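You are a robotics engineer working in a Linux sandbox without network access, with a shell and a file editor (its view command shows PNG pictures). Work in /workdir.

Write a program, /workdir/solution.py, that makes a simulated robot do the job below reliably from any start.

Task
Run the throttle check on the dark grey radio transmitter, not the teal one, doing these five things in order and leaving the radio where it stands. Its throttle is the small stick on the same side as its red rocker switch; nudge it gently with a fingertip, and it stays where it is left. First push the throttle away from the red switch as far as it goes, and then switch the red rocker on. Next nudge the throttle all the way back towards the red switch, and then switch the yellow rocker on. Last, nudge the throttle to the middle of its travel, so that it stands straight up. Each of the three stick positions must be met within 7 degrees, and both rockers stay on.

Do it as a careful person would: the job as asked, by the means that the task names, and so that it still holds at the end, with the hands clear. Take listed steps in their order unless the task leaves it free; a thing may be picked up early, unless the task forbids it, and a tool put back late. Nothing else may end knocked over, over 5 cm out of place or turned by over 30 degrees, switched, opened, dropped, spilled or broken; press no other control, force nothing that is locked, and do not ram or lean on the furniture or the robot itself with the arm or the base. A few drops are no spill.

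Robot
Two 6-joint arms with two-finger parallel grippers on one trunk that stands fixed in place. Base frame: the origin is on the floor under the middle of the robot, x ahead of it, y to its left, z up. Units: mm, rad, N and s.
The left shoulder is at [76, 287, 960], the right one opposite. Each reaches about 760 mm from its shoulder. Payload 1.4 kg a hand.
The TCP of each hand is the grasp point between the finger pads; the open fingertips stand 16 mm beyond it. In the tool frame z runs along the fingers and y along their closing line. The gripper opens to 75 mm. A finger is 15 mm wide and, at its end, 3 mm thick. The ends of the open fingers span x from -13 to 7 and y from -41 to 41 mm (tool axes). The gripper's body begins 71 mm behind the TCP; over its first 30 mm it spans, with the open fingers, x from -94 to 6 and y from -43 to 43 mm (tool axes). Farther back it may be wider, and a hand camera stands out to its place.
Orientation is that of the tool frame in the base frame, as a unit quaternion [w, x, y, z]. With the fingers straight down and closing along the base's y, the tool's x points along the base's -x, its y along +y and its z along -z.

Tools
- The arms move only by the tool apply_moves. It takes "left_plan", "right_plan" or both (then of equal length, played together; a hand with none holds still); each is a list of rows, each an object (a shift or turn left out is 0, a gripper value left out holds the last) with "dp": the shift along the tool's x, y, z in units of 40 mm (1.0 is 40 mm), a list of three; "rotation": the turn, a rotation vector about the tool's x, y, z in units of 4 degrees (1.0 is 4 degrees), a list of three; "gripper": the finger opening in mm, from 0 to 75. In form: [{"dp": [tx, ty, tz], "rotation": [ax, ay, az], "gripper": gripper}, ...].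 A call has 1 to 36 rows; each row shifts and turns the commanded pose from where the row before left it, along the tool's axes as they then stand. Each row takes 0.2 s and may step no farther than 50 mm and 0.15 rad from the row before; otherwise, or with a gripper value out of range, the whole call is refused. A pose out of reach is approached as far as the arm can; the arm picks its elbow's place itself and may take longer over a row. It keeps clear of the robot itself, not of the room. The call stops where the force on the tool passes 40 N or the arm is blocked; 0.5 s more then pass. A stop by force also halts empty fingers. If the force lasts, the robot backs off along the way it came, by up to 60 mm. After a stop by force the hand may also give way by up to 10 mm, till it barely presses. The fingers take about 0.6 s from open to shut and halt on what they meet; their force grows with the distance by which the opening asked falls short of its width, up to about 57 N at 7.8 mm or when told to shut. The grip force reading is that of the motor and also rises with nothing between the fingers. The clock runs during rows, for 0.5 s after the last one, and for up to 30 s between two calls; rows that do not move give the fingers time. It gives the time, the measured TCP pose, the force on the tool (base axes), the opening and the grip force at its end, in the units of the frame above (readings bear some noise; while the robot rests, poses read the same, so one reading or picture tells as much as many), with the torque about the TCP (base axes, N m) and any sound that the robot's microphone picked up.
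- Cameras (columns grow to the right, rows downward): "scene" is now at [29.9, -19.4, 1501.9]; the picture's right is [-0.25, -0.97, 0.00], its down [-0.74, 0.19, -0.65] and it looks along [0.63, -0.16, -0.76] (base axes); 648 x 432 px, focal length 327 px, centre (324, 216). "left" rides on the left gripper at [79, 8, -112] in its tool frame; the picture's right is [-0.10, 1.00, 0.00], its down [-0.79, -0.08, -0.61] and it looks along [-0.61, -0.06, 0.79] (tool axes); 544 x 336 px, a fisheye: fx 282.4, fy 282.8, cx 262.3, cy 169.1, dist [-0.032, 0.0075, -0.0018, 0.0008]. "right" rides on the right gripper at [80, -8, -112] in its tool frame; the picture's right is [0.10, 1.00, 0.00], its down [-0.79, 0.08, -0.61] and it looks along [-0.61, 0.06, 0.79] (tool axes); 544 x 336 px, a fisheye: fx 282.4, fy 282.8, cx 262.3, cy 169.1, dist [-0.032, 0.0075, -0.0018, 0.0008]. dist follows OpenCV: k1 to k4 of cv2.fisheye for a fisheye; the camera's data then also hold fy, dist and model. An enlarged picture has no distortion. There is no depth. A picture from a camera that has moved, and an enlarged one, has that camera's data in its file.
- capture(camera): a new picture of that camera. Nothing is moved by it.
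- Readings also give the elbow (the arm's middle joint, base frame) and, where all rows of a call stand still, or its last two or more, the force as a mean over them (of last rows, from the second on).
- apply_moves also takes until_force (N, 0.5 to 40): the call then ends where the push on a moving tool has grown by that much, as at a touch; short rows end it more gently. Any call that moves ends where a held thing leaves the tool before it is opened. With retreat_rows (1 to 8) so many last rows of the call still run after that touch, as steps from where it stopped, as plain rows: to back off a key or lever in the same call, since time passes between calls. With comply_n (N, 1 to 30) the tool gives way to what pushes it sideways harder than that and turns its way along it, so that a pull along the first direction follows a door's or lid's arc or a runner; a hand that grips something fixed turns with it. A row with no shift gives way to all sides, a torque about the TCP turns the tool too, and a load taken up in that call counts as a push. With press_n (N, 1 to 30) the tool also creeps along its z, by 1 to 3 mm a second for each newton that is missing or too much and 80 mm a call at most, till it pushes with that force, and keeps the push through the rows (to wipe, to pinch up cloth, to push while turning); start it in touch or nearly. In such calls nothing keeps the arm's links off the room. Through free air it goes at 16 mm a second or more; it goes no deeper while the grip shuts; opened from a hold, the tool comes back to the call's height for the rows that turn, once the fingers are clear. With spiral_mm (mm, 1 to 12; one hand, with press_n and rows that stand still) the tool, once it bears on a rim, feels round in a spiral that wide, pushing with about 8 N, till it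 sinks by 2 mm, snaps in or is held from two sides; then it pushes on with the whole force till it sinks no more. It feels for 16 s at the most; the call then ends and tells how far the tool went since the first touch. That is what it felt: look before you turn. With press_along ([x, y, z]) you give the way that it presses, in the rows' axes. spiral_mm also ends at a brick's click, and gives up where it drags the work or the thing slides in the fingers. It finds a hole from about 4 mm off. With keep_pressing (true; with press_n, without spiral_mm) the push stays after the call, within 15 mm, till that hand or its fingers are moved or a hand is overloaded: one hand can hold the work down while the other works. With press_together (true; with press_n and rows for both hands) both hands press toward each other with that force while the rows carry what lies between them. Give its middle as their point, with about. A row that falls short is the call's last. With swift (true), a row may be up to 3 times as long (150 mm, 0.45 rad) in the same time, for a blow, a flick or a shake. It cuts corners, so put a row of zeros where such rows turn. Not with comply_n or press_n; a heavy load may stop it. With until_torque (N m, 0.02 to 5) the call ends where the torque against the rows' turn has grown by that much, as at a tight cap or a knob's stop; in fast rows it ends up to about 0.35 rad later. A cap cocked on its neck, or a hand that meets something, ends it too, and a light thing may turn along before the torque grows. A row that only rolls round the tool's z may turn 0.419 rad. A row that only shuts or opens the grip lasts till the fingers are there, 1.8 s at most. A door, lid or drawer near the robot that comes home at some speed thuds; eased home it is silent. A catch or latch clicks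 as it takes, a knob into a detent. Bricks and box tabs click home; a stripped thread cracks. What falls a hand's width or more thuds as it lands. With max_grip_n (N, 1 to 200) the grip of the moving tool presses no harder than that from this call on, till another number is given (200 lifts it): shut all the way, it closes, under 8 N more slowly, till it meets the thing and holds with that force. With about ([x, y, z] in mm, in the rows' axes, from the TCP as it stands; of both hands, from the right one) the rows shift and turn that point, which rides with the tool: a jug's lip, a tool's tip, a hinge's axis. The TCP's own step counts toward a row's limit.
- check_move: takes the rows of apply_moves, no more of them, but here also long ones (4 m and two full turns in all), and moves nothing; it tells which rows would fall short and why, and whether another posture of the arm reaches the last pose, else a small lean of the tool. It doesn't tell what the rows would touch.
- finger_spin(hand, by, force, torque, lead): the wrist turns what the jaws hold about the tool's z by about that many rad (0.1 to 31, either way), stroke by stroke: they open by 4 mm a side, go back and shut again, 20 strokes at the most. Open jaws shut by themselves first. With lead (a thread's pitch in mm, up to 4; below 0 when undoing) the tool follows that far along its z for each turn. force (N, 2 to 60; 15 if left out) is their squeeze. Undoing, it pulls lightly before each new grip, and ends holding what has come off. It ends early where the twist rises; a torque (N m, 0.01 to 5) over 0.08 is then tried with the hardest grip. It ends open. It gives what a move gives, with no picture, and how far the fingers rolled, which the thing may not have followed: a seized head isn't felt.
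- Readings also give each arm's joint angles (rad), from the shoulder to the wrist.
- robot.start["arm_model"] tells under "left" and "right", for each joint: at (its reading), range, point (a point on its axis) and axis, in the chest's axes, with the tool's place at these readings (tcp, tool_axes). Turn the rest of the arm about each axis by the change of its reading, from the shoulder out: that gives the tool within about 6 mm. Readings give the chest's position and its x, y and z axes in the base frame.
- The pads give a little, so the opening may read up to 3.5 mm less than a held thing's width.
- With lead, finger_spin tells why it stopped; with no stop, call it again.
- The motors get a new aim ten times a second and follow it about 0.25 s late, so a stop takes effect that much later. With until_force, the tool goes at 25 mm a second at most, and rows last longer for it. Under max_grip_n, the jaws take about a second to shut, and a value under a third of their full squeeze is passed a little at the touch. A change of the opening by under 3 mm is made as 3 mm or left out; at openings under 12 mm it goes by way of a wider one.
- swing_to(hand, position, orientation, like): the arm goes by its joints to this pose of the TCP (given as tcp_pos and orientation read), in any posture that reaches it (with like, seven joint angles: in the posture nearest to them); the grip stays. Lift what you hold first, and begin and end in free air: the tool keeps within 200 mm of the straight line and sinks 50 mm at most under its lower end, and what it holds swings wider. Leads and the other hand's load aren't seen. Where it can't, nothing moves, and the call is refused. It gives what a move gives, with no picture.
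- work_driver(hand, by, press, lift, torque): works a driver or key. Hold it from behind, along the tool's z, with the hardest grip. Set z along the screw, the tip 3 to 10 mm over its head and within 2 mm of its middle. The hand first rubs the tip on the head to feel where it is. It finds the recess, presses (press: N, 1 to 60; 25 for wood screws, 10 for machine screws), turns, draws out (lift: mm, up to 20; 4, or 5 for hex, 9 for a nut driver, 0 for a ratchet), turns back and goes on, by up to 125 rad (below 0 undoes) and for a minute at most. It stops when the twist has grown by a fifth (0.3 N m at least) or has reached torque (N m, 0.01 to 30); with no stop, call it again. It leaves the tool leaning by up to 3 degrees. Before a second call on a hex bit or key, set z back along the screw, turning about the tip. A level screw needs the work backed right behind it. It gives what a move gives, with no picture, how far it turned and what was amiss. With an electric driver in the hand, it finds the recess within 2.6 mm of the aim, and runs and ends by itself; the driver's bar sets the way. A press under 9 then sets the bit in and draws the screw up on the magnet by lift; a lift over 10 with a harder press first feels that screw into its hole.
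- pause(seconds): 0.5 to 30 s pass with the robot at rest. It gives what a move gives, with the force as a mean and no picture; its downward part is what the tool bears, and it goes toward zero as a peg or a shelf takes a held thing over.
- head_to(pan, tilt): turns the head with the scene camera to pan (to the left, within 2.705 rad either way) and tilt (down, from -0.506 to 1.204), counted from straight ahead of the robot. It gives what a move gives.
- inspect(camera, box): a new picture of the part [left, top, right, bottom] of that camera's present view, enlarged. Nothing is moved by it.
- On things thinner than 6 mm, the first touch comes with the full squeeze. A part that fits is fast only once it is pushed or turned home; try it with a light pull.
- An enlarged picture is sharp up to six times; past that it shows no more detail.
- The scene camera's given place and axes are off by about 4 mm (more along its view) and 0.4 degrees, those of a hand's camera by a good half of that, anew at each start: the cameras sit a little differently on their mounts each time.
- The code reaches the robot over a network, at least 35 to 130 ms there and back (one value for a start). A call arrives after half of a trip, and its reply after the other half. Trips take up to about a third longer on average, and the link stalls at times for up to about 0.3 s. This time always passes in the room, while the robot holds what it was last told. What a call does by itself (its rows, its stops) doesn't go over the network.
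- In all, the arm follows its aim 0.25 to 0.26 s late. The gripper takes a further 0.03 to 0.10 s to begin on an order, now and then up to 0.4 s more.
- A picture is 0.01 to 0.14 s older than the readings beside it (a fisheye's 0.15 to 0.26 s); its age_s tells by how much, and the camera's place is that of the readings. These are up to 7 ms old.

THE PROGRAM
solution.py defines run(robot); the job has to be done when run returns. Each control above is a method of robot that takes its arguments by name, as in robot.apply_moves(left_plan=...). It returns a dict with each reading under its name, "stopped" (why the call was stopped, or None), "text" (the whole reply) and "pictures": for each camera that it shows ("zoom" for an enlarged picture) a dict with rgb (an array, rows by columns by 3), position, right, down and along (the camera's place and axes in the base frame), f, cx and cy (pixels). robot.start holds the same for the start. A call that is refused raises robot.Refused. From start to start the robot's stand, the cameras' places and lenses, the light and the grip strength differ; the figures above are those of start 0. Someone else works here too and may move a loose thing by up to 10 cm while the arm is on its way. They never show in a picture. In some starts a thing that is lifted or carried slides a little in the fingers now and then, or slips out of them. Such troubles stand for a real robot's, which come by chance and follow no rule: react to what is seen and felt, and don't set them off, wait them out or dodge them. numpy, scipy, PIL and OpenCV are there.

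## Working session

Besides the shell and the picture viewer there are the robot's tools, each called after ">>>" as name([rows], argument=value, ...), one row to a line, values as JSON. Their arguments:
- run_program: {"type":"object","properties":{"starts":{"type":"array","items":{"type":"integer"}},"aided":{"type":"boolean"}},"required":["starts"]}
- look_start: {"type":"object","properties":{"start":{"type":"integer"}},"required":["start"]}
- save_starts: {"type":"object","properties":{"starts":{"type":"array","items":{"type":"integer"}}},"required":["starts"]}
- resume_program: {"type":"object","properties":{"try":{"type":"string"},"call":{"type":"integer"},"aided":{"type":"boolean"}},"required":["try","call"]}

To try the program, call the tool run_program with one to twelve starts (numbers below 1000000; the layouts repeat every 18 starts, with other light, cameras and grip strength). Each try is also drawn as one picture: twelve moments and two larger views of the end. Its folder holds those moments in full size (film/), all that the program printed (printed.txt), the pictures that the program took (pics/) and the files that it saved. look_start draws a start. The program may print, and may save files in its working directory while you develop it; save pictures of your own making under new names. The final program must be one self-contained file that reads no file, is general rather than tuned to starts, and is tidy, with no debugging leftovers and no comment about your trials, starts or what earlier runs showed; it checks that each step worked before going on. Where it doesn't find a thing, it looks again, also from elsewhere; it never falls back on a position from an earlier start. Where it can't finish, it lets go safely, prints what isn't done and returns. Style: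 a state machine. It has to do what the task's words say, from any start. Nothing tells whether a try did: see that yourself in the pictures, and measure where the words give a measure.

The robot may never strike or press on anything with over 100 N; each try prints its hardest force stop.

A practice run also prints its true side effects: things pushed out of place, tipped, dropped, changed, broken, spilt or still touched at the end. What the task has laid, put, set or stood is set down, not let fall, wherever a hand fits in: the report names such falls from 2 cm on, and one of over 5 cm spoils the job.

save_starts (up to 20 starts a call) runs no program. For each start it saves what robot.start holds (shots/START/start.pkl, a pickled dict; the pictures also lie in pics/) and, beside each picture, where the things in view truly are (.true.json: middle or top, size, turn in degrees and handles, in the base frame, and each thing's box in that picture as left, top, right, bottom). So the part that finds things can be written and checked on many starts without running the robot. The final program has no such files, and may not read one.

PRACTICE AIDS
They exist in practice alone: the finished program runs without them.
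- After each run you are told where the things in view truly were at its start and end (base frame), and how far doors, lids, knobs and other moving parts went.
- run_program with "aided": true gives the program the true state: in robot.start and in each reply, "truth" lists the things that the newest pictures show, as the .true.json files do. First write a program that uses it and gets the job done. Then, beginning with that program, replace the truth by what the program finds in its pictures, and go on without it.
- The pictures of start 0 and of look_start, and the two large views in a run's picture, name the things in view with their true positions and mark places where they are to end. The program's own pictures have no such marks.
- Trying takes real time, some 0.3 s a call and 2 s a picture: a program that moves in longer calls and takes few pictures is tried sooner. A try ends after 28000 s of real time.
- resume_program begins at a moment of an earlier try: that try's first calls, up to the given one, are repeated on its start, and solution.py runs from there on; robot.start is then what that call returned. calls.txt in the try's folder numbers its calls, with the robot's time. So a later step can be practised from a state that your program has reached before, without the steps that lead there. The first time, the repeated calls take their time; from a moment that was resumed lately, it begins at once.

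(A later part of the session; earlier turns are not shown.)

```bash
cd /workdir/my; wc -l sol.py; diff sol.py ../solution.py && echo same; sed -n 1,420p sol.py
```

```text
1114 sol.py
same
"""Throttle check on the dark grey radio transmitter, as a state machine.

The head camera finds the radio. Each hand is then steered by its own camera:
a picture gives the pose of the radio's face, and with it the fingers' place on
the radio and the angles of the stick and the rockers. The radio slides more
easily than its throttle moves, so it is steadied while a fingertip nudges the
stick: by the same hand's other finger for a nudge away from the rockers, and by
the other hand for a nudge towards them. Each step is checked by sight before
the next one begins.

Face frame: the origin lies on the top face midway between the two sticks, x
leads away from the rockers and z up. Lengths are in mm, forces in N, the angles
of the joints in rad and all others in degrees.
"""
import itertools
from contextlib import suppress
from enum import Enum, auto

import cv2
import numpy as np
from scipy import ndimage
from scipy.optimize import least_squares
from scipy.spatial.transform import Rotation

# The radio's build, in the face frame.
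STICK_Y, STICK_PIVOT_Z, STICK_TRAVEL = 45.0, -8.0, 26.0
SHAFT_RADIUS, SHAFT_HEIGHT = 1.8, 27.3
KNOB_RADIUS, KNOB_HEIGHT = 4.8, 38.8
CAP_RADIUS, CAP_HEIGHT = 3.9, 39.7
RING_INNER, RING_OUTER, RING_Z = 18.66, 22.88, 1.4
ROCKER_X, ROCKER_Y, ROCKER_PIVOT_Z, ROCKER_TOP_Z = -50.0, 52.0, 4.0, 7.5
BUTTON = np.array([4.0, 0.0, 4.0])
DISPLAY = (-60.1, -43.9, 25.1, 1.2)  # from x, to x, half width, height
PANEL = (-76.0, 32.0, 68.0, 0.0)
NEAR_WALL_X = -84.0

# The fingers, in the tool frame.
TIP = np.array([0.5, 0.0, 16.0])  # midway between their ends
TIP_CORNER = np.array([6.0, 0.0, 16.0])  # the corner that the hand camera sees
TIP_HALF_WIDTH, TIP_THICKNESS = 5.5, 2.2
MAX_OPENING, OPENING_STEP = 75.0, 3.1  # the gripper makes no smaller steps
CORNER_OUTSET = 1.6  # from a finger's pad to its corner

# The arms.
JOINTS = [0, 1, 3, 4, 5, 6]  # the readings that belong to real joints
FINE_JOINTS = [5], [4, 5], [1, 4, 5]  # wrist roll, wrist swing and shoulder lift
FRICTION_LAG = np.array([3.5, 13.5, 8.0, 5.5, 5.0, 4.0]) * 1e-3
STIFFNESS = np.array([80.0, 80.0, 80.0, 10.0, 10.0, 10.0]) * 1e3  # N mm / rad
MAX_JOINT_LEAD, MAX_TOOL_LEAD = 0.43, 0.68  # an arm whose aim leads by more counts as blocked
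JOINT_MARGIN = np.array([0.05, 0.05, 0.75, 0.02, 0.05, 0.02])
REACH_CONCESSIONS = [(0, 0), (2, 0), (4, 0), (6, 0), (8, 0),  # spin and forward lean
                     (8, 1), (8, 3), (8, 6), (8, 12), (8, 20)]
FINGERS_DOWN = np.diag([-1.0, 1.0, -1.0])
PARK = {"left": (260.0, 300.0, 1016.0), "right": (260.0, -300.0, 1016.0)}

# Looking.
HEAD_VIEWS = [(0.0, 0.98), (0.45, 0.9), (-0.45, 0.9), (0.0, 0.7)]
WORK_SPACE = np.array([[0.0, -950.0, 500.0], [950.0, 950.0, 1000.0]])
HAND_BOX = [110, 10, 414, 314]
HOVER_Z = 62.0
ROCKER_VIEWS = [(0, -3), (-20, 0), (20, 0), (0, 12)]  # forward and outward of the rocker
ROCKER_ON = 2.5  # the least tilt of a rocker that is on

# Working. A lean is how far the fingers point forward, how far the hand tilts
# towards its own side and how far its closing line is skewed from the face's x.
CALIBRATION_LEAN = (15, 25, -10)
STICK_VIEWS = [((8, 35, -8), 25, 25),  # a lean, and a place forward and outward of the stick
               ((20, 30, -10), -15, 15), ((8, 15, -15), 0, 0)]
PUSH_FOOT = (-50.0, 30.0, 1.0)  # where the standing finger holds the radio down
PUSH_HEIGHT, PUSH_OUTWARD = 34.5, 8
PUSH_STANDOFF = 5.5  # from the pushing finger's edge to the stick's axis
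PUSH_HOLDS = [(3.0, 0.0, -27.0), (4.0, 0.0, -30.0), (5.0, 0.0, -32.0)]  # firmer after each slip
PULL_LEAN, PULL_ROLL = (8, 38, -8), 0.23  # the fingertip rolls with the stick by this share
PULL_DIP = 0.55  # the force dips with the stick by this share
PULL_SPOT = (-1.0, 3.5, -8.0)  # where it touches, from TIP
BRACE_LEAN, BRACE_OPENING, BRACE_TOP_Y, BRACE_SHARE = (16, 16, -14), 59, 37.0, 0.85
PRESS_LEAN = (5, 0, -20)
PRESS_X = ROCKER_X - 8.0  # the rocker's marked end
PRESS_FORCES = (8.0, 15.0, 23.0, 30.0)
STICK_TOLERANCES = (3.5, 4.0, 4.5, 5.0, 5.0, 5.0)  # by the number of nudges made
MAX_DRIFT = 20.0
MAX_SETBACKS = 8


class Setback(Exception):
    """A step cannot go on before the hands are cleared and the radio is found anew."""


# ---------------------------------------------------------------- geometry

def turn(axis, degrees):
    return Rotation.from_euler(axis, degrees, degrees=True).as_matrix()


def heading(vector):
    return np.degrees(np.arctan2(vector[1], vector[0]))


def to_rotvec(matrix):
    return Rotation.from_matrix(matrix).as_rotvec()


def from_rotvec(vector):
    return Rotation.from_rotvec(vector).as_matrix()


def circle(count):
    """Unit vectors spread round the z axis."""
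    angles = (np.arange(count) + 0.5) * 2 * np.pi / count
    return np.column_stack([np.cos(angles), np.sin(angles), np.zeros(count)])


class Pose:
    """A rigid transform; calling it maps points."""

    def __init__(self, rot, pos):
        self.rot, self.pos = np.asarray(rot, float), np.asarray(pos, float)

    def __call__(self, points):
        return np.asarray(points, float) @ self.rot.T + self.pos

    def __matmul__(self, other):
        return Pose(self.rot @ other.rot, self(other.pos))

    def inverse(self):
        return Pose(self.rot.T, -self.rot.T @ self.pos)


def stick_pose(y, angle):
    """The stick at this y of the face, leaning away from the rockers by angle."""
    return Pose(turn("y", angle), [0.0, y, STICK_PIVOT_Z])


def face_edges():
    """Points on the face's fixed edges, each with the direction to its brighter side."""
    points, normals = [], []
    for y in (STICK_Y, -STICK_Y):
        for radius, bright in ((RING_OUTER, -1), (RING_INNER, 1)):
            points.extend(circle(40) * radius + [0, y, RING_Z])
            normals.extend(circle(40) * bright)
    for near, far, half_width, z in (DISPLAY, PANEL):
        middle, half_length = (near + far) / 2, (far - near) / 2
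        for side, t in itertools.product((1, -1), np.linspace(-0.85, 0.85, 14)):
            points += [(middle + side * half_length, t * half_width, z),
                       (middle + t * half_length, side * half_width, z)]
            normals += [(-side, 0, 0), (0, -side, 0)]
    return np.array(points, float), np.array(normals, float)


EDGE_POINTS, EDGE_NORMALS = face_edges()


# ------------------------------------------------------------------ vision

class Picture:
    """A picture without distortion, with its camera's pose as the robot reads it."""

    def __init__(self, data):
        self.rgb = np.ascontiguousarray(data["rgb"], dtype=np.uint8)
        axes = np.column_stack([data["right"], data["down"], data["along"]])
        self.pose = Pose(from_rotvec(to_rotvec(axes)), data["position"])
        self.f, self.centre = data["f"], np.array([data["cx"], data["cy"]])
        self.grey = self.rgb.astype(np.float32).mean(axis=2)
        self.smooth = cv2.GaussianBlur(self.grey, (0, 0), 0.8)

    def project(self, points):
        local = self.pose.inverse()(points)
        return self.centre + self.f * local[..., :2] / local[..., 2:]

    def ray(self, pixel):
        return self.pose.rot @ np.append((pixel - self.centre) / self.f, 1.0)

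    def colours(self, points):
        pixels = self.project(points)
        return np.stack([sample(self.rgb[..., k], pixels) for k in range(3)], axis=-1)


def sample(image, pixels):
    """Interpolated values, NaN outside the image."""
    return ndimage.map_coordinates(image, [pixels[..., 1], pixels[..., 0]],
                                   output=float, order=1, cval=np.nan)


def colour_spots(picture, least_area):
    """The middles of the red, yellow and blue patches, largest first."""
    hue, saturation, value = cv2.split(cv2.cvtColor(picture.rgb, cv2.COLOR_RGB2HSV))
    masks = {"red": ((hue < 9) | (hue > 168)) & (saturation > 95) & (value > 70),
             "yellow": (hue > 15) & (hue < 38) & (saturation > 70) & (value > 90),
             "blue": (hue > 100) & (hue < 122) & (saturation > 70) & (value > 80)}
    spots = {}
    for name, mask in masks.items():
        _, _, stats, middles = cv2.connectedComponentsWithStats(mask.astype(np.uint8))
        areas = stats[1:, cv2.CC_STAT_AREA]
        spots[name] = [middles[1 + k] for k in np.argsort(-areas) if areas[k] >= least_area]
    return spots


def level_pose(picture, pixels, points):
    """The level face pose that shows two points of the face at two pixels, or None."""
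    rays = np.array([picture.ray(pixel) for pixel in pixels])
    if rays[:, 2].max() > -0.1:
        return None
    rays /= -rays[:, 2:]
    seen, known = rays[1] - rays[0], np.subtract(points[1], points[0])
    drop = np.linalg.norm(known) / max(np.linalg.norm(seen), 1e-6)
    rot = turn("z", heading(seen) - heading(known))
    return Pose(rot, picture.pose.pos + drop * rays[0] - rot @ points[0])


def face_guesses(picture, expected):
    """Rough face poses: the expected ones, and those that coloured patches suggest."""
    yield from expected
    spots = colour_spots(picture, 60)
    for side in (1, -1):
        places = {"red": np.array([ROCKER_X, side * ROCKER_Y, ROCKER_TOP_Z - 1]),
                  "yellow": np.array([ROCKER_X, -side * ROCKER_Y, ROCKER_TOP_Z - 1]),
                  "blue": BUTTON}
        for first, second in itertools.combinations(places, 2):
            for pixels in itertools.product(spots[first][:5], spots[second][:5]):
                yield level_pose(picture, pixels, (places[first], places[second]))
        for face, name in itertools.product(expected, places):
            sight = face(places[name]) - picture.pose.pos
            for ray in map(picture.ray, spots[name][:3]):
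                shift = ray * np.linalg.norm(sight) / np.linalg.norm(ray) - sight
                yield Pose(face.rot, face.pos + shift)


def match_edges(picture, face, reach):
    """Seeks the face's edges within reach (mm) of where the pose puts them.

    Gives the points found, their pixels, the edges' normals in mm per pixel, and
    how many points were in view.
    """
    points, normals = EDGE_POINTS, EDGE_NORMALS
    pixels = picture.project(face(points))
    along = picture.project(face(points + np.cross(normals, [0, 0, 1]))) - pixels
    across = picture.project(face(points + normals)) - pixels
    normals = along[:, ::-1] * [1, -1] / np.linalg.norm(along, axis=1, keepdims=True)
    scale = (normals * across).sum(axis=1, keepdims=True)
    normals, scale = normals * np.sign(scale), np.maximum(np.abs(scale), 0.05)
    span = int(min(reach * np.median(scale), 40)) + 3
    steps = np.arange(-span, span + 1)
    profiles = sample(picture.smooth, pixels[:, None] + normals[:, None] * steps[:, None])
    in_view = ~np.isnan(profiles).any(axis=1)
    profiles = np.nan_to_num(profiles)
    slopes = profiles[:, 2:] - profiles[:, :-2]
    peak = slopes[:, 1:-1].argmax(axis=1) + 1
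    before, top, after = (slopes[np.arange(len(peak)), peak + k] for k in (-1, 0, 1))
    found = in_view & (top > 5) & (top > before) & (top > after)
    offset = steps[peak + 1] + 0.5 * (before - after) / np.minimum(before - 2 * top + after, -1e-6)
    pixels = pixels + normals * offset[:, None]
    return points[found], pixels[found], (normals / scale)[found], in_view.sum()


def fit_face(picture, face):
    """Refines a guessed pose on the face's edges; gives it with the share that bears it out."""
    def changed(change):
        return face @ Pose(from_rotvec(change[3:] / 100), change[:3])

    def misfit(change):
        return ((picture.project(changed(change)(points)) - pixels) * normals).sum(axis=1)

    for reach in (4.0, 4.0, 3.0, 2.0, 1.0, 0.7):
        points, pixels, normals, in_view = match_edges(picture, face, reach)
        if len(points) < 60:
            return face, 0.0
        fit = least_squares(misfit, np.zeros(6), loss="cauchy", f_scale=reach / 4, max_nfev=20)
        face = changed(fit.x)
    agreeing = points[np.abs(fit.fun) < 0.3]
    ring_ys = agreeing[agreeing[:, 2] == RING_Z, 1]
    if len(agreeing) < max((ring_ys > 0).sum(), (ring_ys < 0).sum()) + 25:
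        return face, 0.0  # one ring alone doesn't fix the pose
    return face, len(agreeing) / max(in_view, 170)


def is_dark_grey(picture, face):
    patch = [(x, y, 0.0) for x in range(-36, -14, 4) for y in range(-28, 29, 4)]
    colours = picture.colours(face(patch))
    colours = colours[~np.isnan(colours[:, 0])]
    if len(colours) == 0:
        return False
    colour = np.median(colours, axis=0)
    return np.ptp(colour) < 0.3 * colour.max()


def find_face(picture, low, high, expected=()):
    """The pose of the dark grey radio's face within a box from low to high, or None."""
    best, best_support = None, 0.36
    for guess in face_guesses(picture, expected):
        if guess is None or not np.all((low < guess.pos) & (guess.pos < high)):
            continue
        face, support = fit_face(picture, guess)
        level = face.rot[2, 2] > np.cos(np.radians(14))
        if support > best_support and level and is_dark_grey(picture, face):
            best, best_support = face, support
        if best_support > 0.65:
            break
    return best


def red_side(picture, face):
    """The sign of the red rocker's y on the face; None unless both rockers are in view."""
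    colours = picture.colours(face([(ROCKER_X, y, ROCKER_TOP_Z) for y in (ROCKER_Y, -ROCKER_Y)]))
    greenness = colours[:, 1] / (colours[:, 0] + 1)
    if np.isnan(greenness).any():
        return None
    return 1 if greenness[0] < greenness[1] else -1


def stick_outline(picture, stick):
    """Pixels on the outlines of a stick's cap, knob and shaft, with the outlines' directions."""
    up = np.array([0.0, 0.0, 1.0])
    facing = turn("z", heading(stick.inverse()(picture.pose.pos)) - 90)
    rim = circle(24) @ facing.T
    arcs = [(rim, CAP_RADIUS, CAP_HEIGHT), (rim[12:], KNOB_RADIUS, KNOB_HEIGHT),
            (rim[:12], KNOB_RADIUS, SHAFT_HEIGHT)]
    flanks = [(KNOB_RADIUS, np.linspace(SHAFT_HEIGHT + 1, KNOB_HEIGHT - 1, 6)),
              (SHAFT_RADIUS, np.linspace(4 - STICK_PIVOT_Z, SHAFT_HEIGHT - 5, 4))]
    sides = [side * radius * facing[:, 0] + height * up
             for side in (1, -1) for radius, heights in flanks for height in heights]
    points = np.vstack([arc * radius + height * up for arc, radius, height in arcs] + sides)
    directions = np.vstack([np.cross(up, arc) for arc, _, _ in arcs] + [up] * len(sides))
    pixels, ahead = picture.project(stick([points, points + 0.1 * directions]))
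    return pixels, (ahead - pixels) / np.linalg.norm(ahead - pixels, axis=1, keepdims=True)


def stick_angle(picture, face, y):
    """The lean at which the stick's outline fits the picture; None where none clearly does."""
    angles = np.arange(-STICK_TRAVEL - 3, STICK_TRAVEL + 3, 0.4)
    pixels, along = np.stack([stick_outline(picture, face @ stick_pose(y, angle))
                              for angle in angles], axis=1)
    across, grey = along[..., ::-1] * [1, -1], picture.smooth
    profile = [sample(grey, pixels + k * across) for k in (-3, -1, 1, 3)]
    before, edge, after = np.abs(np.diff(profile, axis=0))
    askew = np.abs(sample(grey, pixels + along) - sample(grey, pixels - along))
    evidence = (edge - askew - (before + after) / 4) / (edge + askew + 4)
    motion = np.gradient(pixels.mean(axis=1, keepdims=True), axis=0)
    telling = np.abs((across * motion).sum(axis=2)) / np.linalg.norm(motion, axis=2)
    scores = np.average(np.nan_to_num(np.maximum(evidence, 0)), axis=1, weights=0.5 + telling)
    angles, best = np.clip(angles, -STICK_TRAVEL, STICK_TRAVEL), scores.argmax()
    rival = scores[np.abs(angles - angles[best]) > 4].max()
    return angles[best] if scores[best] > max(0.13, rival + 0.05) else None


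def rocker_angle(picture, face, y):
    """The rocker's tilt (above 0 is on), from its outline; None where that is hidden."""
    pivot = np.array([ROCKER_X, y, ROCKER_PIVOT_Z])
    gx, gy = np.mgrid[-21:21:0.125, -17:17:0.125]
    grid = np.stack([gx, gy, np.zeros_like(gx)], axis=-1)
    colours = np.nan_to_num(picture.colours(face(grid + pivot)))
    chroma = colours[..., 0] - colours[..., 2]
    ground, paint = np.percentile(chroma, [40, 90])
    if paint - ground < 25:
        return None
    labels, _ = ndimage.label(chroma > (ground + paint) / 2)
    patch = labels == 1 + np.bincount(labels.ravel())[1:].argmax()
    directions = circle(24).T
    extents = (grid[patch] @ directions).max(axis=0)
    eye = face.inverse()(picture.pose.pos) - pivot
    core = np.array(list(itertools.product((-11.6, 11.6), (-6.1, 6.1), (0.6, 1.65))))
    angles = np.arange(-12.0, 12.1, 0.5)
    misfits = []
    for angle in angles:
        sight = core @ turn("y", -angle).T - eye
        outline = eye - sight * eye[2] / sight[:, 2:]
        misfits.append(np.std((outline @ directions).max(axis=0) - extents))
    return angles[np.argmin(misfits)] if min(misfits) < 0.3 else None


def finger_corner(picture, pixel):
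    """The top corner of an open finger near this pixel; None unless it stands out cleanly."""
    half, zoom = 34, 4
    patch = cv2.getRectSubPix(picture.grey, (2 * half + 1, 2 * half + 1), tuple(map(float, pixel)))
    patch = cv2.resize(patch, None, fx=zoom, fy=zoom, interpolation=cv2.INTER_CUBIC)
    dark, bright = np.percentile(patch, [1, 65])
    labels, count = ndimage.label(patch < (dark + bright) / 2)
    on_bottom = np.bincount(labels[-1], minlength=count + 1)[1:]
    if bright < 1.6 * dark or not on_bottom.any():
        return None
    rows, columns = np.nonzero(labels == 1 + on_bottom.argmax())
    top = rows.min()
    width = (rows == top + 6 * zoom).sum() / zoom
    if top == 0 or not 8 < width < 22:
        return None
    end = rows < top + 4 * zoom
    corner = np.array([columns[end].mean(), rows[end].mean() - 2 * zoom])
    return (corner + 0.5) / zoom - 0.5 - half + pixel


def mount_error(picture, tool, gap):
    """How far the open fingers appear from their places (tool axes), or None."""
    spread = np.array([0.0, gap + 2 * CORNER_OUTSET, 0.0])
    corners = [finger_corner(picture, picture.project(tool(TIP_CORNER + k * spread)))
               for k in (0.5, -0.5)]
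    if any(corner is None for corner in corners):
        return None
    rays = np.array([picture.ray(corner) for corner in corners]) @ tool.rot
    system = rays.T * [1, -1]
    depths = np.linalg.lstsq(system, spread, rcond=None)[0]
    error = tool.inverse()(picture.pose.pos) + depths @ rays / 2 - TIP_CORNER
    sound = np.linalg.norm(system @ depths - spread) < 1.2 and np.linalg.norm(error) < 13
    return error if sound else None


# -------------------------------------------------------------------- arms

class Arm:
    """One arm, commanded joint by joint so that each joint's give and friction are allowed for."""

    def __init__(self, robot, name):
        self.robot, self.name, self.partner = robot, name, None
        self.side = np.sign(PARK[name][1])
        model = robot.start["arm_model"][name]
        chest = Pose(np.transpose(robot.start["chest axes"]), robot.start["chest position"])
        self.zero = np.array(model["at"])[JOINTS]
        self.low, self.high = np.array(model["range"])[JOINTS].T
        self.points = chest(np.array(model["point"])[JOINTS])
        self.axes = np.array(model["axis"])[JOINTS] @ chest.rot.T
        tool_rot = from_rotvec(to_rotvec(np.transpose(model["tool_axes"])))
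        self.tool_at_zero = chest @ Pose(tool_rot, model["tcp"])
```

```bash
cd /workdir/my; sed -n 420,800p sol.py
```

```text
        self.tool_at_zero = chest @ Pose(tool_rot, model["tcp"])
        self.parked = self.solve(Pose(FINGERS_DOWN, PARK[name]), self.zero)
        self.read(robot.start)
        self.aim = self.joints.copy()
        self.bias = np.zeros(6)

    def forward(self, joints):
        """The tool's pose and the Jacobian at these joint angles."""
        chain, points, axes = Pose(np.eye(3), np.zeros(3)), [], []
        turns = from_rotvec(self.axes * (joints - self.zero)[:, None])
        for point, axis, rot in zip(self.points, self.axes, turns):
            points.append(chain(point))
            axes.append(chain.rot @ axis)
            chain = chain @ Pose(rot, point - rot @ point)
        tool = chain @ self.tool_at_zero
        return tool, np.hstack([np.cross(axes, tool.pos - np.array(points)), axes]).T

    def solve(self, goal, joints):
        """The joint angles near the given ones that put the tool at goal, or None."""
        weights = np.array([1.0, 1.0, 1.0, 200.0, 200.0, 200.0])
        for _ in range(25):
            tool, jacobian = self.forward(joints)
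            error = np.append(goal.pos - tool.pos, to_rotvec(goal.rot @ tool.rot.T)) * weights
            if np.linalg.norm(error) < 0.01:
                return joints
            jacobian = jacobian * weights[:, None]
            step = np.linalg.solve(jacobian.T @ jacobian + 25 * np.eye(6), jacobian.T @ error)
            joints = joints + step / max(1.0, np.abs(step).max() / 0.5)
        return None

    def within_limits(self, joints):
        return np.all((self.low + JOINT_MARGIN < joints) & (joints < self.high - JOINT_MARGIN))

    def reach(self, rot, tip):
        """The joint angles that put the fingertip there, turned as near to rot as they can."""
        for spin, forward in REACH_CONCESSIONS:
            turned = turn("y", -forward) @ turn("z", self.side * spin) @ rot
            joints = self.solve(Pose(turned, tip - turned @ TIP), self.parked)
            if joints is not None:
                joints[5] = np.clip(joints[5], self.low[5] + 0.05, self.high[5] - 0.05)
                if self.within_limits(joints):
                    return joints
        raise Setback(f"the {self.name} arm does not reach far enough")

    def fine_goals(self, offset, tolerance):
        """Joint angles that shift the fingertip by about offset, with the fewest joints first."""
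        tool, jacobian = self.forward(self.joints)
        jacobian = jacobian[:3] + np.cross(jacobian[3:].T, tool.rot @ TIP).T
        jacobian, offset = jacobian / np.reshape(tolerance, (3, 1)), offset / tolerance
        for used in FINE_JOINTS:
            change = np.zeros(6)
            change[used] = np.linalg.lstsq(jacobian[:, used], offset, rcond=None)[0]
            if np.abs(jacobian @ change - offset).max() < 0.7:
                yield self.joints + change

    def bearing(self, joints, loads):
        """The aim under which the arm, held at these joint angles, exerts some forces.

        Each load is a force and its place relative to the fingertip, in base axes.
        """
        tool, jacobian = self.forward(joints)
        wrench = sum(np.append(force, np.cross(tool.rot @ TIP + place, force))
                     for force, place in loads)
        return joints + self.bias + jacobian.T @ wrench / STIFFNESS

    def bears(self, aim):
        """Whether the arm can be given this aim while something holds it where it is."""
        lead = to_rotvec(self.tool.rot.T @ self.forward(aim)[0].rot)
        return (self.within_limits(aim) and np.linalg.norm(lead) < MAX_TOOL_LEAD
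                and np.abs(aim - self.joints).max() < MAX_JOINT_LEAD)

    def most(self, force, aim_for):
        """As much of a force as the arm can be asked for, and the aim for that."""
        while force > 0 and not self.bears(aim_for(force)):
            force = max(0.0, force - 0.5)
        return force, aim_for(force)

    def read(self, reply):
        w, x, y, z = reply[self.name + "_orientation"]
        rot = Rotation.from_quat([x, y, z, w]).as_matrix()
        self.tool = Pose(rot, reply[self.name + "_tcp_pos"])
        self.gap = reply[self.name + "_finger_gap"]
        rounded = np.array(reply[self.name + "_joint angles"])[JOINTS]
        exact = self.solve(self.tool, rounded)
        self.joints = rounded if exact is None else exact

    def steps(self, aims):
        poses = [self.forward(aim)[0] for aim in aims]
        return [before.inverse() @ after for before, after in zip(poses, poses[1:])]

    def ramp(self, start, end, row_mm):
        """Joint aims from start to end, in rows of at most about row_mm."""
        steps = self.steps(np.linspace(start, end, 9))
        size = max(max(np.linalg.norm(step.pos) for step in steps) / row_mm,
                   max(np.linalg.norm(to_rotvec(step.rot)) for step in steps) / 0.11)
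        return list(np.linspace(start, end, int(size * len(steps)) + 2)[1:])

    def rows(self, aims):
        """A row for each joint aim, and one in which the arm settles."""
        return [{"dp": (step.pos / 40).tolist(),
                 "rotation": (np.degrees(to_rotvec(step.rot)) / 4).tolist()}
                for step in self.steps([self.aim, *aims, aims[-1]])]

    def command(self, aims, gripper=None, partner_aims=None):
        """Plays these joint aims, and along with them as many of the other arm."""
        paths = {self: aims} if partner_aims is None else {self: aims, self.partner: partner_aims}
        plans = {arm: arm.rows(path) for arm, path in paths.items()}
        if gripper is not None:
            plans[self][0]["gripper"] = gripper
        for first in range(0, len(plans[self]), 36):
            reply = self.robot.apply_moves(**{arm.name + "_plan": rows[first:first + 36]
                                              for arm, rows in plans.items()})
            for arm in (self, self.partner):
                arm.read(reply)
                if reply["stopped"]:
                    arm.aim, arm.bias = arm.joints.copy(), np.zeros(6)
            if reply["stopped"]:
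                raise Setback(reply["stopped"])
        for arm, path in paths.items():
            arm.aim = path[-1]

    def move(self, goal, row_mm):
        """Goes to these joint angles; each joint that moves first takes up its friction lag."""
        moving = np.abs(goal - self.joints) > 7e-4
        lead = self.bias + np.sign(goal - self.joints) * FRICTION_LAG
        taut = np.where(moving, self.joints + lead, self.aim)
        end = np.where(moving, goal + lead, self.aim)
        self.command(self.ramp(self.aim, taut, 20) + self.ramp(taut, end, row_mm))
        miss = np.where(moving, goal - self.joints, 0.0)
        self.bias += miss - 0.8 * np.clip(miss, -0.012, 0.012)

    def move_with_partner(self, aim, partner_aim, row_mm):
        """Changes the aims of both arms in step."""
        ends = {self: aim, self.partner: partner_aim}
        count = max(len(arm.ramp(arm.aim, end, row_mm)) for arm, end in ends.items())
        own, other = (np.linspace(arm.aim, end, count + 1)[1:] for arm, end in ends.items())
        self.command(own, partner_aims=other)

    def ease(self, goal):
        """Goes slowly towards these joint angles, where something may hold the arm back."""
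        aim = goal + self.bias + np.sign(goal - self.joints) * FRICTION_LAG
        self.command(self.ramp(self.aim, aim, 4))

    def press(self, force):
        """Bears down with about this force on what the fingertip touches, and lets up again."""
        rest, down = self.aim, np.array([0.0, 0.0, -1.0])
        _, full = self.most(force, lambda f: self.bearing(self.joints, [(f * down, np.zeros(3))]))
        self.command(self.ramp(rest, full, 8))
        self.command(self.ramp(self.aim, rest, 12))

    def grip(self, opening):
        if abs(self.gap - opening) > 2:
            self.command([self.aim] * 4, gripper=opening)


class Hand:
    """A hand that is steered over the radio's face by its own camera."""

    def __init__(self, robot, name):
        self.robot, self.arm = robot, Arm(robot, name)
        self.side = self.arm.side
        self.tip_in_camera = None
        self.at_work = False
        self.radio = None  # the face as the head camera found it
        self.picture = self.face = None  # the last picture and the face as it appears there
        self.stance = None  # the rotation that the hand is to have in the face frame
        self.leeway = None  # how far it may stray from that, in rad
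        self.tip = None  # the pose that the fingertip is seen to have there

    def leaning(self, forward, outward, skew):
        """The hand's rotation in the face frame; its camera looks across the face."""
        return (turn("y", -forward) @ turn("x", -self.side * outward)
                @ turn("z", self.side * (90 + skew)) @ FINGERS_DOWN)

    def snap(self):
        return Picture(self.robot.inspect(camera=self.arm.name, box=HAND_BOX)["pictures"]["zoom"])

    def calibrate(self, radio):
        """On the way to the radio, finds where the fingertip lies before the camera."""
        self.arm.grip(MAX_OPENING)
        goal = self.arm.reach(radio.rot @ self.leaning(*CALIBRATION_LEAN),
                              radio([0.0, 60.0 * self.side, HOVER_Z]))
        start, errors = self.arm.joints, []
        for share in (0.6, 0.7, 0.8, 0.9, 0.5, 0.4, 0.3, 0.2, 0.1):
            self.arm.move(start + share * (goal - start), 35)
            picture, tool = self.snap(), self.arm.tool
            error = mount_error(picture, tool, self.arm.gap)
            if error is None:
                continue
            alike = [other for other in errors if np.linalg.norm(other - error) < 1.5]
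            if alike:
                tip = Pose(np.eye(3), TIP + np.mean([error, *alike], axis=0))
                self.tip_in_camera = picture.pose.inverse() @ tool @ tip
                return
            errors.append(error)
        raise Setback(f"the {self.arm.name} fingertips are not clearly seen")

    def behind(self, place, height):
        """The point at this height from which the fingers point at a place."""
        return place + self.stance[:, 2] * (height - place[2]) / self.stance[2, 2]

    def arrive(self, radio, stance, place, opening=0, leeway=0.12):
        """Brings the fingers through free air till they point at a place from well above."""
        self.radio, self.stance, self.leeway = radio, stance, leeway
        goal = self.arm.reach(radio.rot @ stance, radio(self.behind(place, HOVER_Z)))
        self.arm.grip(opening)
        self.at_work, self.face = True, None
        self.arm.move(goal, 25)
        self.look()

    def look(self):
        """Finds the face, and the fingertip on it, in a new picture."""
        for _ in range(2):
            picture = self.snap()
            expected = [self.face or self.radio]
            if self.face:  # a hand that is held by the radio stays on it, whatever the arm reads
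                expected.append(picture.pose @ self.tip_in_camera @ self.tip.inverse())
            face = find_face(picture, self.radio.pos - 70, self.radio.pos + 70, expected)
            if face is not None:
                break
        else:
            raise Setback(f"the {self.arm.name} camera does not see the radio")
        tip = face.inverse() @ picture.pose @ self.tip_in_camera
        jump = np.linalg.norm(face(tip.pos) - expected[0](tip.pos))
        twist = np.degrees(to_rotvec(face.rot @ self.radio.rot.T)[2])
        if jump > 35 or abs(twist) > 15:
            raise Setback("the radio has moved")
        self.picture, self.face, self.tip = picture, face, tip

    def goal(self, place, tolerance):
        """Joint angles for a place on the face; the fewer joints move, the better it is met."""
        offset = self.radio.rot @ (place - self.tip.pos)
        whole = self.arm.reach(self.face.rot @ self.stance, self.arm.tool(TIP) + offset)
        if np.abs(offset).max() < 7:
            for joints in self.arm.fine_goals(offset, tolerance):
                strayed = np.linalg.norm(to_rotvec(self.arm.steps([whole, joints])[0].rot))
                if strayed < self.leeway and self.arm.within_limits(joints):
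                    return joints
        return whole

    def settle(self, place, tolerance):
        """Steers the fingertip till it is seen within tolerance (x, y, z) of a place."""
        for _ in range(12):
            error = np.abs(place - self.tip.pos)
            if np.all(error <= tolerance):
                return
            self.arm.move(self.goal(place, tolerance), np.clip(error.max() / 4, 2.0, 10.0))
            self.look()
        raise Setback(f"the {self.arm.name} fingertip does not settle in its place")

    def touch(self, place):
        """Eases the fingertip towards a place till it rests lightly on what is there."""
        self.arm.ease(self.goal(place, (0.7, 1.5, 0.7)))
        self.look()

    def lift(self):
        """Draws the fingers back from the radio, along their length."""
        tip = self.radio.inverse()(self.arm.tool(TIP))
        if tip[2] < HOVER_Z:
            clear = self.radio(self.behind(tip, HOVER_Z + 10))
            self.arm.move(self.arm.reach(self.arm.tool.rot, clear), 12)

    def withdraw(self):
        """Takes the hand off the radio and parks it out of the head camera's way."""
        if self.at_work:
            self.lift()
            self.at_work = False
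        if np.abs(self.arm.joints - self.arm.parked).max() > 0.05:
            self.arm.move(self.arm.parked, 35)


# ---------------------------------------------------- nudging the throttle

class Push:
    """Nudges the throttle away from the rockers, with one hand.

    One finger stands on the face and holds the radio down. As the hand opens step
    by step, the tip of the other finger moves the knob.
    """

    def __init__(self, hand, y):
        self.hand, self.arm, self.y = hand, hand.arm, y
        self.rot = None  # the rotation that the arm is asked for

    def pose(self, foot, angle):
        """The hand's rotation and opening with one finger at foot and the other at the knob."""
        stick = stick_pose(self.y, angle)
        toward = stick.inverse()(foot)[:2]
        span = stick([*KNOB_RADIUS * toward / np.linalg.norm(toward), PUSH_HEIGHT]) - foot
        slope = np.degrees(np.arcsin(span[2] / np.linalg.norm(span)))
        rot = turn("z", heading(span)) @ self.hand.leaning(slope, PUSH_OUTWARD, 0)
        return rot, np.linalg.norm(span) - 2 * TIP_THICKNESS

    def to_pusher(self, rot):
        """From midway between the fingers to the outer edge of the one that pushes."""
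        return rot[:, 1] * -self.hand.side * (self.arm.gap / 2 + TIP_THICKNESS)

    def foot(self):
        """Where the standing finger is seen on the face."""
        return self.hand.tip.pos - self.to_pusher(self.hand.tip.rot)

    def pusher(self):
        """Where the pushing finger is seen above the face."""
        return self.hand.tip.pos + self.to_pusher(self.hand.tip.rot)

    def footing(self):
        """Where the arm reads the standing finger to be."""
        return self.arm.tool(TIP) - self.to_pusher(self.arm.tool.rot)

    def reached(self):
        """The stick's angle at which the knob would touch the pushing finger."""
        x, _, z = self.pusher() - [0.0, 0.0, STICK_PIVOT_Z]
        return np.degrees(np.arctan2(x, z) + np.arctan2(PUSH_STANDOFF, np.hypot(x, z)))

    def is_at_knob(self, angle):
        _, aside, height = stick_pose(self.y, angle).inverse()(self.pusher())
        return abs(aside) < 6.0 and abs(height - PUSH_HEIGHT) < 5.0

    def stand(self, radio, angle):
        hand = self.hand
        foot = np.multiply(PUSH_FOOT, [1, np.sign(self.y), 1])
        rot, opening = self.pose(foot, angle)
        hand.arrive(radio, rot, foot + [20.0, 0.0, 0.0], opening - 9.0)
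        place = foot + self.to_pusher(rot)
        hand.settle(hand.behind(place, place[2] + 26), (4.0, 4.0, 5.0))
        hand.settle(hand.behind(place, place[2] + 5), (2.5, 2.5, 2.5))
        hand.touch(hand.tip.pos - [0.0, 0.0, self.foot()[2]])
        self.rot = self.arm.tool.rot

    def bear(self, footing, force, opening=None):
        """Has the standing finger exert a force, given in base axes."""
        arm, half, size = self.arm, self.to_pusher(self.rot), max(np.linalg.norm(force), 0.1)
        joints = arm.reach(self.rot, footing + half)
        _, aim = arm.most(size, lambda f: arm.bearing(joints, [(f / size * force, -half)]))
        arm.command(arm.ramp(arm.aim, aim, 12), gripper=opening)

    def point_at(self, angle, force, opening=None):
        """Turns the hand about the standing finger, towards the knob's place at this angle."""
        hand = self.hand
        hand.stance, _ = self.pose(self.foot(), angle)
        self.rot = from_rotvec(hand.radio.rot @ to_rotvec(hand.stance @ hand.tip.rot.T)) @ self.rot
        self.bear(self.footing(), force, opening)
        hand.look()

    def stroke(self, angle, goal):
        holds = [self.hand.radio.rot @ hold for hold in PUSH_HOLDS]
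        for _ in range(2):
            self.point_at(angle, holds[0])
        anchor, stalls = self.footing(), 0
        opening = self.pose(self.foot(), angle)[1] - OPENING_STEP
        while goal - angle > 2.0 + 1.5 * stalls and stalls < 4:
            foot, drift = self.foot(), (self.footing() - anchor) * [1.0, 1.0, 0.0]
            left = self.pose(foot, goal)[1] - self.pose(foot, angle)[1]
            count = max(1, left // OPENING_STEP)
            opening += max(OPENING_STEP, left / count)
            if opening > MAX_OPENING or np.linalg.norm(drift) > MAX_DRIFT:
                break
            self.point_at(angle + (goal - angle) / count, holds[0] - 0.3 * drift, opening)
            before, angle = angle, max(angle, self.reached())
            stalls = stalls + 1 if angle - before < 1.5 else 0
            if foot[0] - self.foot()[0] > 0.8 and len(holds) > 1:
                holds.pop(0)
            if not self.is_at_knob(angle):
                break

    def run(self, radio, angle, goal):
        self.stand(radio, angle)
        unloaded = self.footing()
        try:
            self.stroke(angle, goal)
        finally:
            self.arm.grip(self.arm.gap - 8.0)
            self.bear(unloaded, np.zeros(3))


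class Brace:
    """The steadying hand: one finger rests on the face, the other against the near wall."""

    def __init__(self, hand, y):
        self.hand, self.arm, self.y = hand, hand.arm, y
        self.rest = self.origin = self.wall_place = self.top_place = None
```

```bash
cd /workdir/my; sed -n 800,1100p sol.py; cat ed.py
```

```text
        self.rest = self.origin = self.wall_place = self.top_place = None

    def to_top(self, rot):
        """From midway between the fingers to the one on the face."""
        return rot[:, 1] * -self.hand.side * BRACE_OPENING / 2

    def place(self, rot, wall_gap, height):
        """Where the hand has to be for its fingers to keep these gaps from wall and face."""
        half, corner = self.to_top(rot), TIP_HALF_WIDTH * np.abs(rot[:, 0])
        return np.array([NEAR_WALL_X - wall_gap - corner[0] + half[0],
                         np.sign(self.y) * BRACE_TOP_Y - half[1],
                         height + corner[2] - half[2]])

    def put_on(self, radio):
        hand = self.hand
        stance = hand.leaning(*BRACE_LEAN)
        beside = self.place(stance, 3.0, 0.0)
        hand.arrive(radio, stance, beside, BRACE_OPENING, leeway=0.06)
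        hand.settle(hand.behind(beside, 22.0), (3.0, 3.0, 5.0))
        hand.settle(self.place(hand.tip.rot, 3.0, 4.0), (2.0, 2.5, 2.5))
        hand.touch(self.place(hand.tip.rot, -0.5, 0.0))
        if np.abs(self.place(hand.tip.rot, 0.0, 0.5) - hand.tip.pos).max() > 4:
            raise Setback("the steadying fingers are not in their place")
        half = self.to_top(hand.tip.rot)
        self.wall_place = radio.rot @ [-half[0], self.y - hand.tip.pos[1], -half[2]]
        self.top_place = radio.rot @ half
        self.rest, self.origin = self.arm.joints, self.arm.tool(TIP)

    def aim(self, force):
        """The aim that holds the radio down and stands up to this force on the stick."""
        against = self.hand.radio.rot @ [BRACE_SHARE * force, 0.0, 0.0]
        down = np.array([0.0, 0.0, -8.0 - 0.6 * force])
        return self.arm.bearing(self.rest, [(against, self.wall_place), (down, self.top_place)])

    def drift(self):
        return np.linalg.norm((self.arm.tool(TIP) - self.origin)[:2])

    def let_go(self):
        self.arm.command(self.arm.ramp(self.arm.aim, self.arm.joints + self.arm.bias, 8))


class Pull:
    """Nudges the throttle towards the rockers while the other hand steadies the radio.

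    The back of the fingertip lies against the knob's rim, and its force grows little
    by little till the stick follows.
    """

    def __init__(self, hand, other, y):
        self.hand, self.arm, self.y = hand, hand.arm, y
        self.brace = Brace(other, y)
        self.angle = None  # the stick's, as last seen
        self.first_tool = self.first_pose = None  # at the first touch: as read, and on the face

    def rim(self, angle):
        return stick_pose(self.y, angle)([KNOB_RADIUS, 0.0, KNOB_HEIGHT])

    def pose(self, angle):
        """The fingertip's pose on the face as it touches the stick at this angle."""
        rot = turn("y", PULL_ROLL * angle) @ self.hand.leaning(*PULL_LEAN)
        return Pose(rot, self.rim(angle) - rot @ np.multiply(PULL_SPOT, [1, self.hand.side, 1]))

    def is_at_knob(self, angle):
        _, aside, up = self.hand.tip.pos - self.pose(angle).pos
        return abs(aside) < 4.0 and -6.0 < up < 3.5

    def put_on(self, radio, angle):
        hand, ahead = self.hand, np.array([1.0, 0.0, 0.0])
        pose = self.pose(angle)
        hand.arrive(radio, pose.rot, pose.pos + 7 * ahead)
        seen = stick_angle(hand.picture, hand.face, self.y)
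        self.angle = angle if seen is None else seen
        pose = self.pose(self.angle)
        hand.settle(hand.behind(pose.pos + 7 * ahead, 42.0), (3.0, 3.0, 5.0))
        hand.settle(pose.pos + 6 * ahead, (3.0, 3.0, 3.0))
        hand.settle(pose.pos + 2 * ahead, (2.0, 1.5, 1.5))
        hand.touch(pose.pos - ahead)
        self.first_tool, self.first_pose = self.arm.tool, pose

    @staticmethod
    def direction(angle):
        """The way to draw the knob: level, and downward once it leans away from the finger."""
        return turn("y", PULL_DIP * min(angle, 0.0)) @ [-1.0, 0.0, 0.0]

    def lever(self, angle):
        return -np.cross(self.rim(angle) - stick_pose(self.y, 0).pos, self.direction(angle))[1]

    def aim(self, angle, force):
        """The aim that keeps the fingertip at the knob and draws it with this force."""
        first, now, to_base = self.first_pose, self.pose(angle), self.hand.radio.rot
        joints = self.arm.reach(to_base @ now.rot @ first.rot.T @ to_base.T @ self.first_tool.rot,
                                self.first_tool(TIP) + to_base @ (now.pos - first.pos))
        return self.arm.bearing(joints, [(force * to_base @ self.direction(angle),
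                                          to_base @ (self.rim(angle) - now.pos))])

    def bear(self, angle, force):
        """Both hands take up the force, or as much of it as they can; gives how much that is."""
        force, aim = self.arm.most(force, lambda f: self.aim(angle, f))
        self.arm.move_with_partner(aim, self.brace.arm.most(force, self.brace.aim)[1], 6)
        return force

    def follow(self):
        """Reads the stick's angle anew; where the finger hides it, from the finger's travel."""
        hand, before = self.hand, self.hand.tip.pos
        hand.look()
        seen = stick_angle(hand.picture, hand.face, self.y)
        felt = self.angle + np.degrees((hand.tip.pos - before)[0] / (KNOB_HEIGHT + KNOB_RADIUS))
        self.angle = max(felt, -STICK_TRAVEL) if seen is None else seen

    def stroke(self, goal):
        force = 0.0
        for _ in range(40):
            before = self.angle
            if before - goal < 2.0 or not self.is_at_knob(before) or self.brace.drift() > MAX_DRIFT:
                break
            force = self.bear(before, force + np.clip(0.15 * (before - goal), 0.8, 2.0))
            self.follow()
            force *= self.lever(before) / self.lever(self.angle)
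            force = max(0.0, force - min(0.15 * (before - self.angle), 2.0))

    def run(self, radio, angle, goal):
        self.brace.put_on(radio)
        self.put_on(radio, angle)
        try:
            self.stroke(goal)
        finally:
            self.bear(self.angle, 0.0)
        off = self.arm.tool(TIP) + radio.rot @ [6.0, 0.0, 0.0]
        self.arm.move(self.arm.reach(self.arm.tool.rot, off), 3)
        self.hand.withdraw()
        self.brace.let_go()


# ----------------------------------------------------------- state machine

class State(Enum):
    SURVEY = auto()
    CALIBRATE = auto()
    THROTTLE_AWAY = auto()
    RED_ON = auto()
    THROTTLE_BACK = auto()
    YELLOW_ON = auto()
    THROTTLE_MIDDLE = auto()
    FINAL_CHECK = auto()
    GIVE_UP = auto()
    END = auto()


STEPS = {State.THROTTLE_AWAY: "throttle pushed away from the red switch",
         State.RED_ON: "red rocker switched on",
         State.THROTTLE_BACK: "throttle nudged back towards the red switch",
         State.YELLOW_ON: "yellow rocker switched on",
         State.THROTTLE_MIDDLE: "throttle nudged to the middle",
         State.FINAL_CHECK: "last look with the hands clear"}


class ThrottleCheck:
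    def __init__(self, robot):
        self.robot = robot
        left, right = Hand(robot, "left"), Hand(robot, "right")
        left.arm.partner, right.arm.partner = right.arm, left.arm
        self.hands = {1: left, -1: right}
        self.radio = self.side = self.overview = None
        self.to_do = list(STEPS)
        self.setbacks = self.nudges = 0

    def run(self):
        handlers = {State.SURVEY: self.survey,
                    State.CALIBRATE: self.calibrate,
                    State.THROTTLE_AWAY: lambda: self.set_throttle(STICK_TRAVEL),
                    State.RED_ON: lambda: self.switch_on(self.side),
                    State.THROTTLE_BACK: lambda: self.set_throttle(-STICK_TRAVEL),
                    State.YELLOW_ON: lambda: self.switch_on(-self.side),
                    State.THROTTLE_MIDDLE: lambda: self.set_throttle(0.0),
                    State.FINAL_CHECK: self.final_check,
                    State.GIVE_UP: self.give_up}
        state = State.SURVEY
        while state is not State.END:
            try:
                state = handlers[state]()
            except (Setback, self.robot.Refused) as trouble:
                print(f"{state.name}: {trouble}")
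                self.setbacks += 1
                state = State.SURVEY if self.setbacks <= MAX_SETBACKS else State.GIVE_UP

    def step_done(self, angle):
        print(f"done: {STEPS[self.to_do.pop(0)]} ({angle:+.1f} degrees)")
        self.nudges = 0
        return State.SURVEY if self.to_do else State.END

    def survey(self):
        """Parks both hands and finds the dark grey radio with the head camera."""
        for hand in self.hands.values():
            hand.withdraw()
        for pan, tilt in HEAD_VIEWS:
            self.robot.head_to(pan=pan, tilt=tilt)
            for picture in self.close_ups():
                face = find_face(picture, *WORK_SPACE)
                if face is not None and (side := red_side(picture, face)):
                    self.radio = Pose(turn("z", heading(face.rot[:, 0])), face.pos)
                    self.side, self.overview = side, (picture, face)
                    return State.CALIBRATE
        raise Setback("the dark grey radio is not in sight")

    def close_ups(self):
        """Enlarged pictures of each place where a red and a yellow patch lie side by side."""
        def enlarged(middle, width):
            half = size * min(width / size[0], 1.0) / 2
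            middle = np.clip(middle, half, size - half)
            box = [int(round(edge)) for edge in (*(middle - half), *(middle + half))]
            return Picture(self.robot.inspect(camera="scene", box=box)["pictures"]["zoom"])

        wide = Picture(self.robot.capture(camera="scene")["pictures"]["scene"])
        size = np.array(wide.grey.shape[::-1], float)
        rockers = np.array([(ROCKER_X, y, ROCKER_TOP_Z) for y in (ROCKER_Y, -ROCKER_Y)])
        for closer in (False, True):
            view = enlarged(size / 2, size[0] / 2) if closer else wide
            spots = colour_spots(view, 5)
            guesses = [level_pose(view, pair, rockers)
                       for pair in itertools.product(spots["red"], spots["yellow"])]
            guesses = [guess for guess in guesses if guess is not None
                       and 600 < guess.pos[2] < 950 and np.linalg.norm(guess.pos[:2]) < 950]
            guesses.sort(key=lambda guess: (not is_dark_grey(view, guess), abs(guess.pos[1])))
            for guess in guesses[:5]:
                ends = wide.project(guess(rockers))
                yield enlarged(ends.mean(axis=0), 3.4 * np.linalg.norm(ends[0] - ends[1]))

    def calibrate(self):
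        for hand in self.hands.values():
            if hand.tip_in_camera is None:
                hand.calibrate(self.radio)
                hand.withdraw()
        return self.to_do[0]

    def read_throttle(self):
        """The throttle's angle as the head camera sees it, or else the nearer hand's."""
        hand, y, views = self.hands[self.side], self.side * STICK_Y, list(STICK_VIEWS)
        angle = stick_angle(*self.overview, y)
        while angle is None:
            if not views:
                raise Setback("the throttle cannot be made out")
            lean, dx, dy = views.pop(0)
            place = np.array([dx, y + self.side * dy, HOVER_Z])
            hand.arrive(self.radio, hand.leaning(*lean), place)
            angle = stick_angle(hand.picture, hand.face, y)
        hand.withdraw()
        return angle

    def set_throttle(self, goal):
        """Nudges the throttle, unless it is seen to stand at goal."""
        y, angle = self.side * STICK_Y, self.read_throttle()
        if abs(angle - goal) <= STICK_TOLERANCES[self.nudges]:
            return self.step_done(angle)
        self.nudges += 1
        if self.nudges == len(STICK_TOLERANCES):
            print(f"the throttle stays at {angle:.0f} degrees instead of {goal:.0f}")
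            return State.GIVE_UP
        near, far = self.hands[self.side], self.hands[-self.side]
        nudge = Push(far, y) if goal > angle else Pull(near, far, y)
        nudge.run(self.radio, angle, goal)
        return State.SURVEY

    def read_rocker(self, side):
        """A rocker's tilt as the nearer hand sees it, from elsewhere if the fingers hide it."""
        hand, y = self.hands[side], side * ROCKER_Y
        for dx, dy in ROCKER_VIEWS:
            place = np.array([PRESS_X + dx, y + side * dy, HOVER_Z])
            hand.arrive(self.radio, hand.leaning(*PRESS_LEAN), place)
            angle = rocker_angle(hand.picture, hand.face, y)
            if angle is not None:
                return angle
        raise Setback("the rocker cannot be made out")

    def switch_on(self, side):
        """Presses the rocker's marked end, harder each time, till it is seen to be on."""
        hand, forces = self.hands[side], list(PRESS_FORCES)
        spot, up = np.array([PRESS_X, side * ROCKER_Y, ROCKER_TOP_Z]), np.array([0.0, 0.0, 1.0])
        while (angle := self.read_rocker(side)) < ROCKER_ON:
            if not forces:
                raise Setback("the rocker is still off")
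            hand.settle(spot + 14 * up, (3.0, 3.0, 4.0))
            hand.settle(spot + 5.5 * up, (1.0, 1.5, 2.0))
            hand.touch(spot + up)
            with suppress(Setback):  # the rocker's snap may set off the force stop
                hand.arm.press(forces.pop(0))
            hand.lift()
        return self.step_done(angle)

    def final_check(self):
        """Makes sure that both rockers are still on and the throttle still stands upright."""
        steps = list(STEPS)
        for side, step in ((self.side, State.RED_ON), (-self.side, State.YELLOW_ON)):
            from_afar = rocker_angle(*self.overview, side * ROCKER_Y) or 0.0
            if from_afar < ROCKER_ON and self.read_rocker(side) < ROCKER_ON:
                self.to_do = steps[steps.index(step) - 1:]
                raise Setback("a rocker has gone off again")
            self.hands[side].withdraw()
        angle = self.read_throttle()
        if abs(angle) > STICK_TOLERANCES[-1]:
            self.to_do.insert(0, State.THROTTLE_MIDDLE)
            raise Setback("the throttle no longer stands upright")
class Ed:
    def __init__(s,f='/workdir/my/sol.py'): s.f=f;s.t=open(f).read()
    def r(s,a,b):
        assert s.t.count(a)==1,(s.t.count(a),a);s.t=s.t.replace(a,b)
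    def cut(s,a,b,new):
        assert s.t.count(a)==1,(s.t.count(a),a);i=s.t.index(a);j=s.t.index(b,i+1);s.t=s.t[:i]+new+s.t[j:]
    def w(s): compile(s.t,'sol','exec');open(s.f,'w').write(s.t)
```

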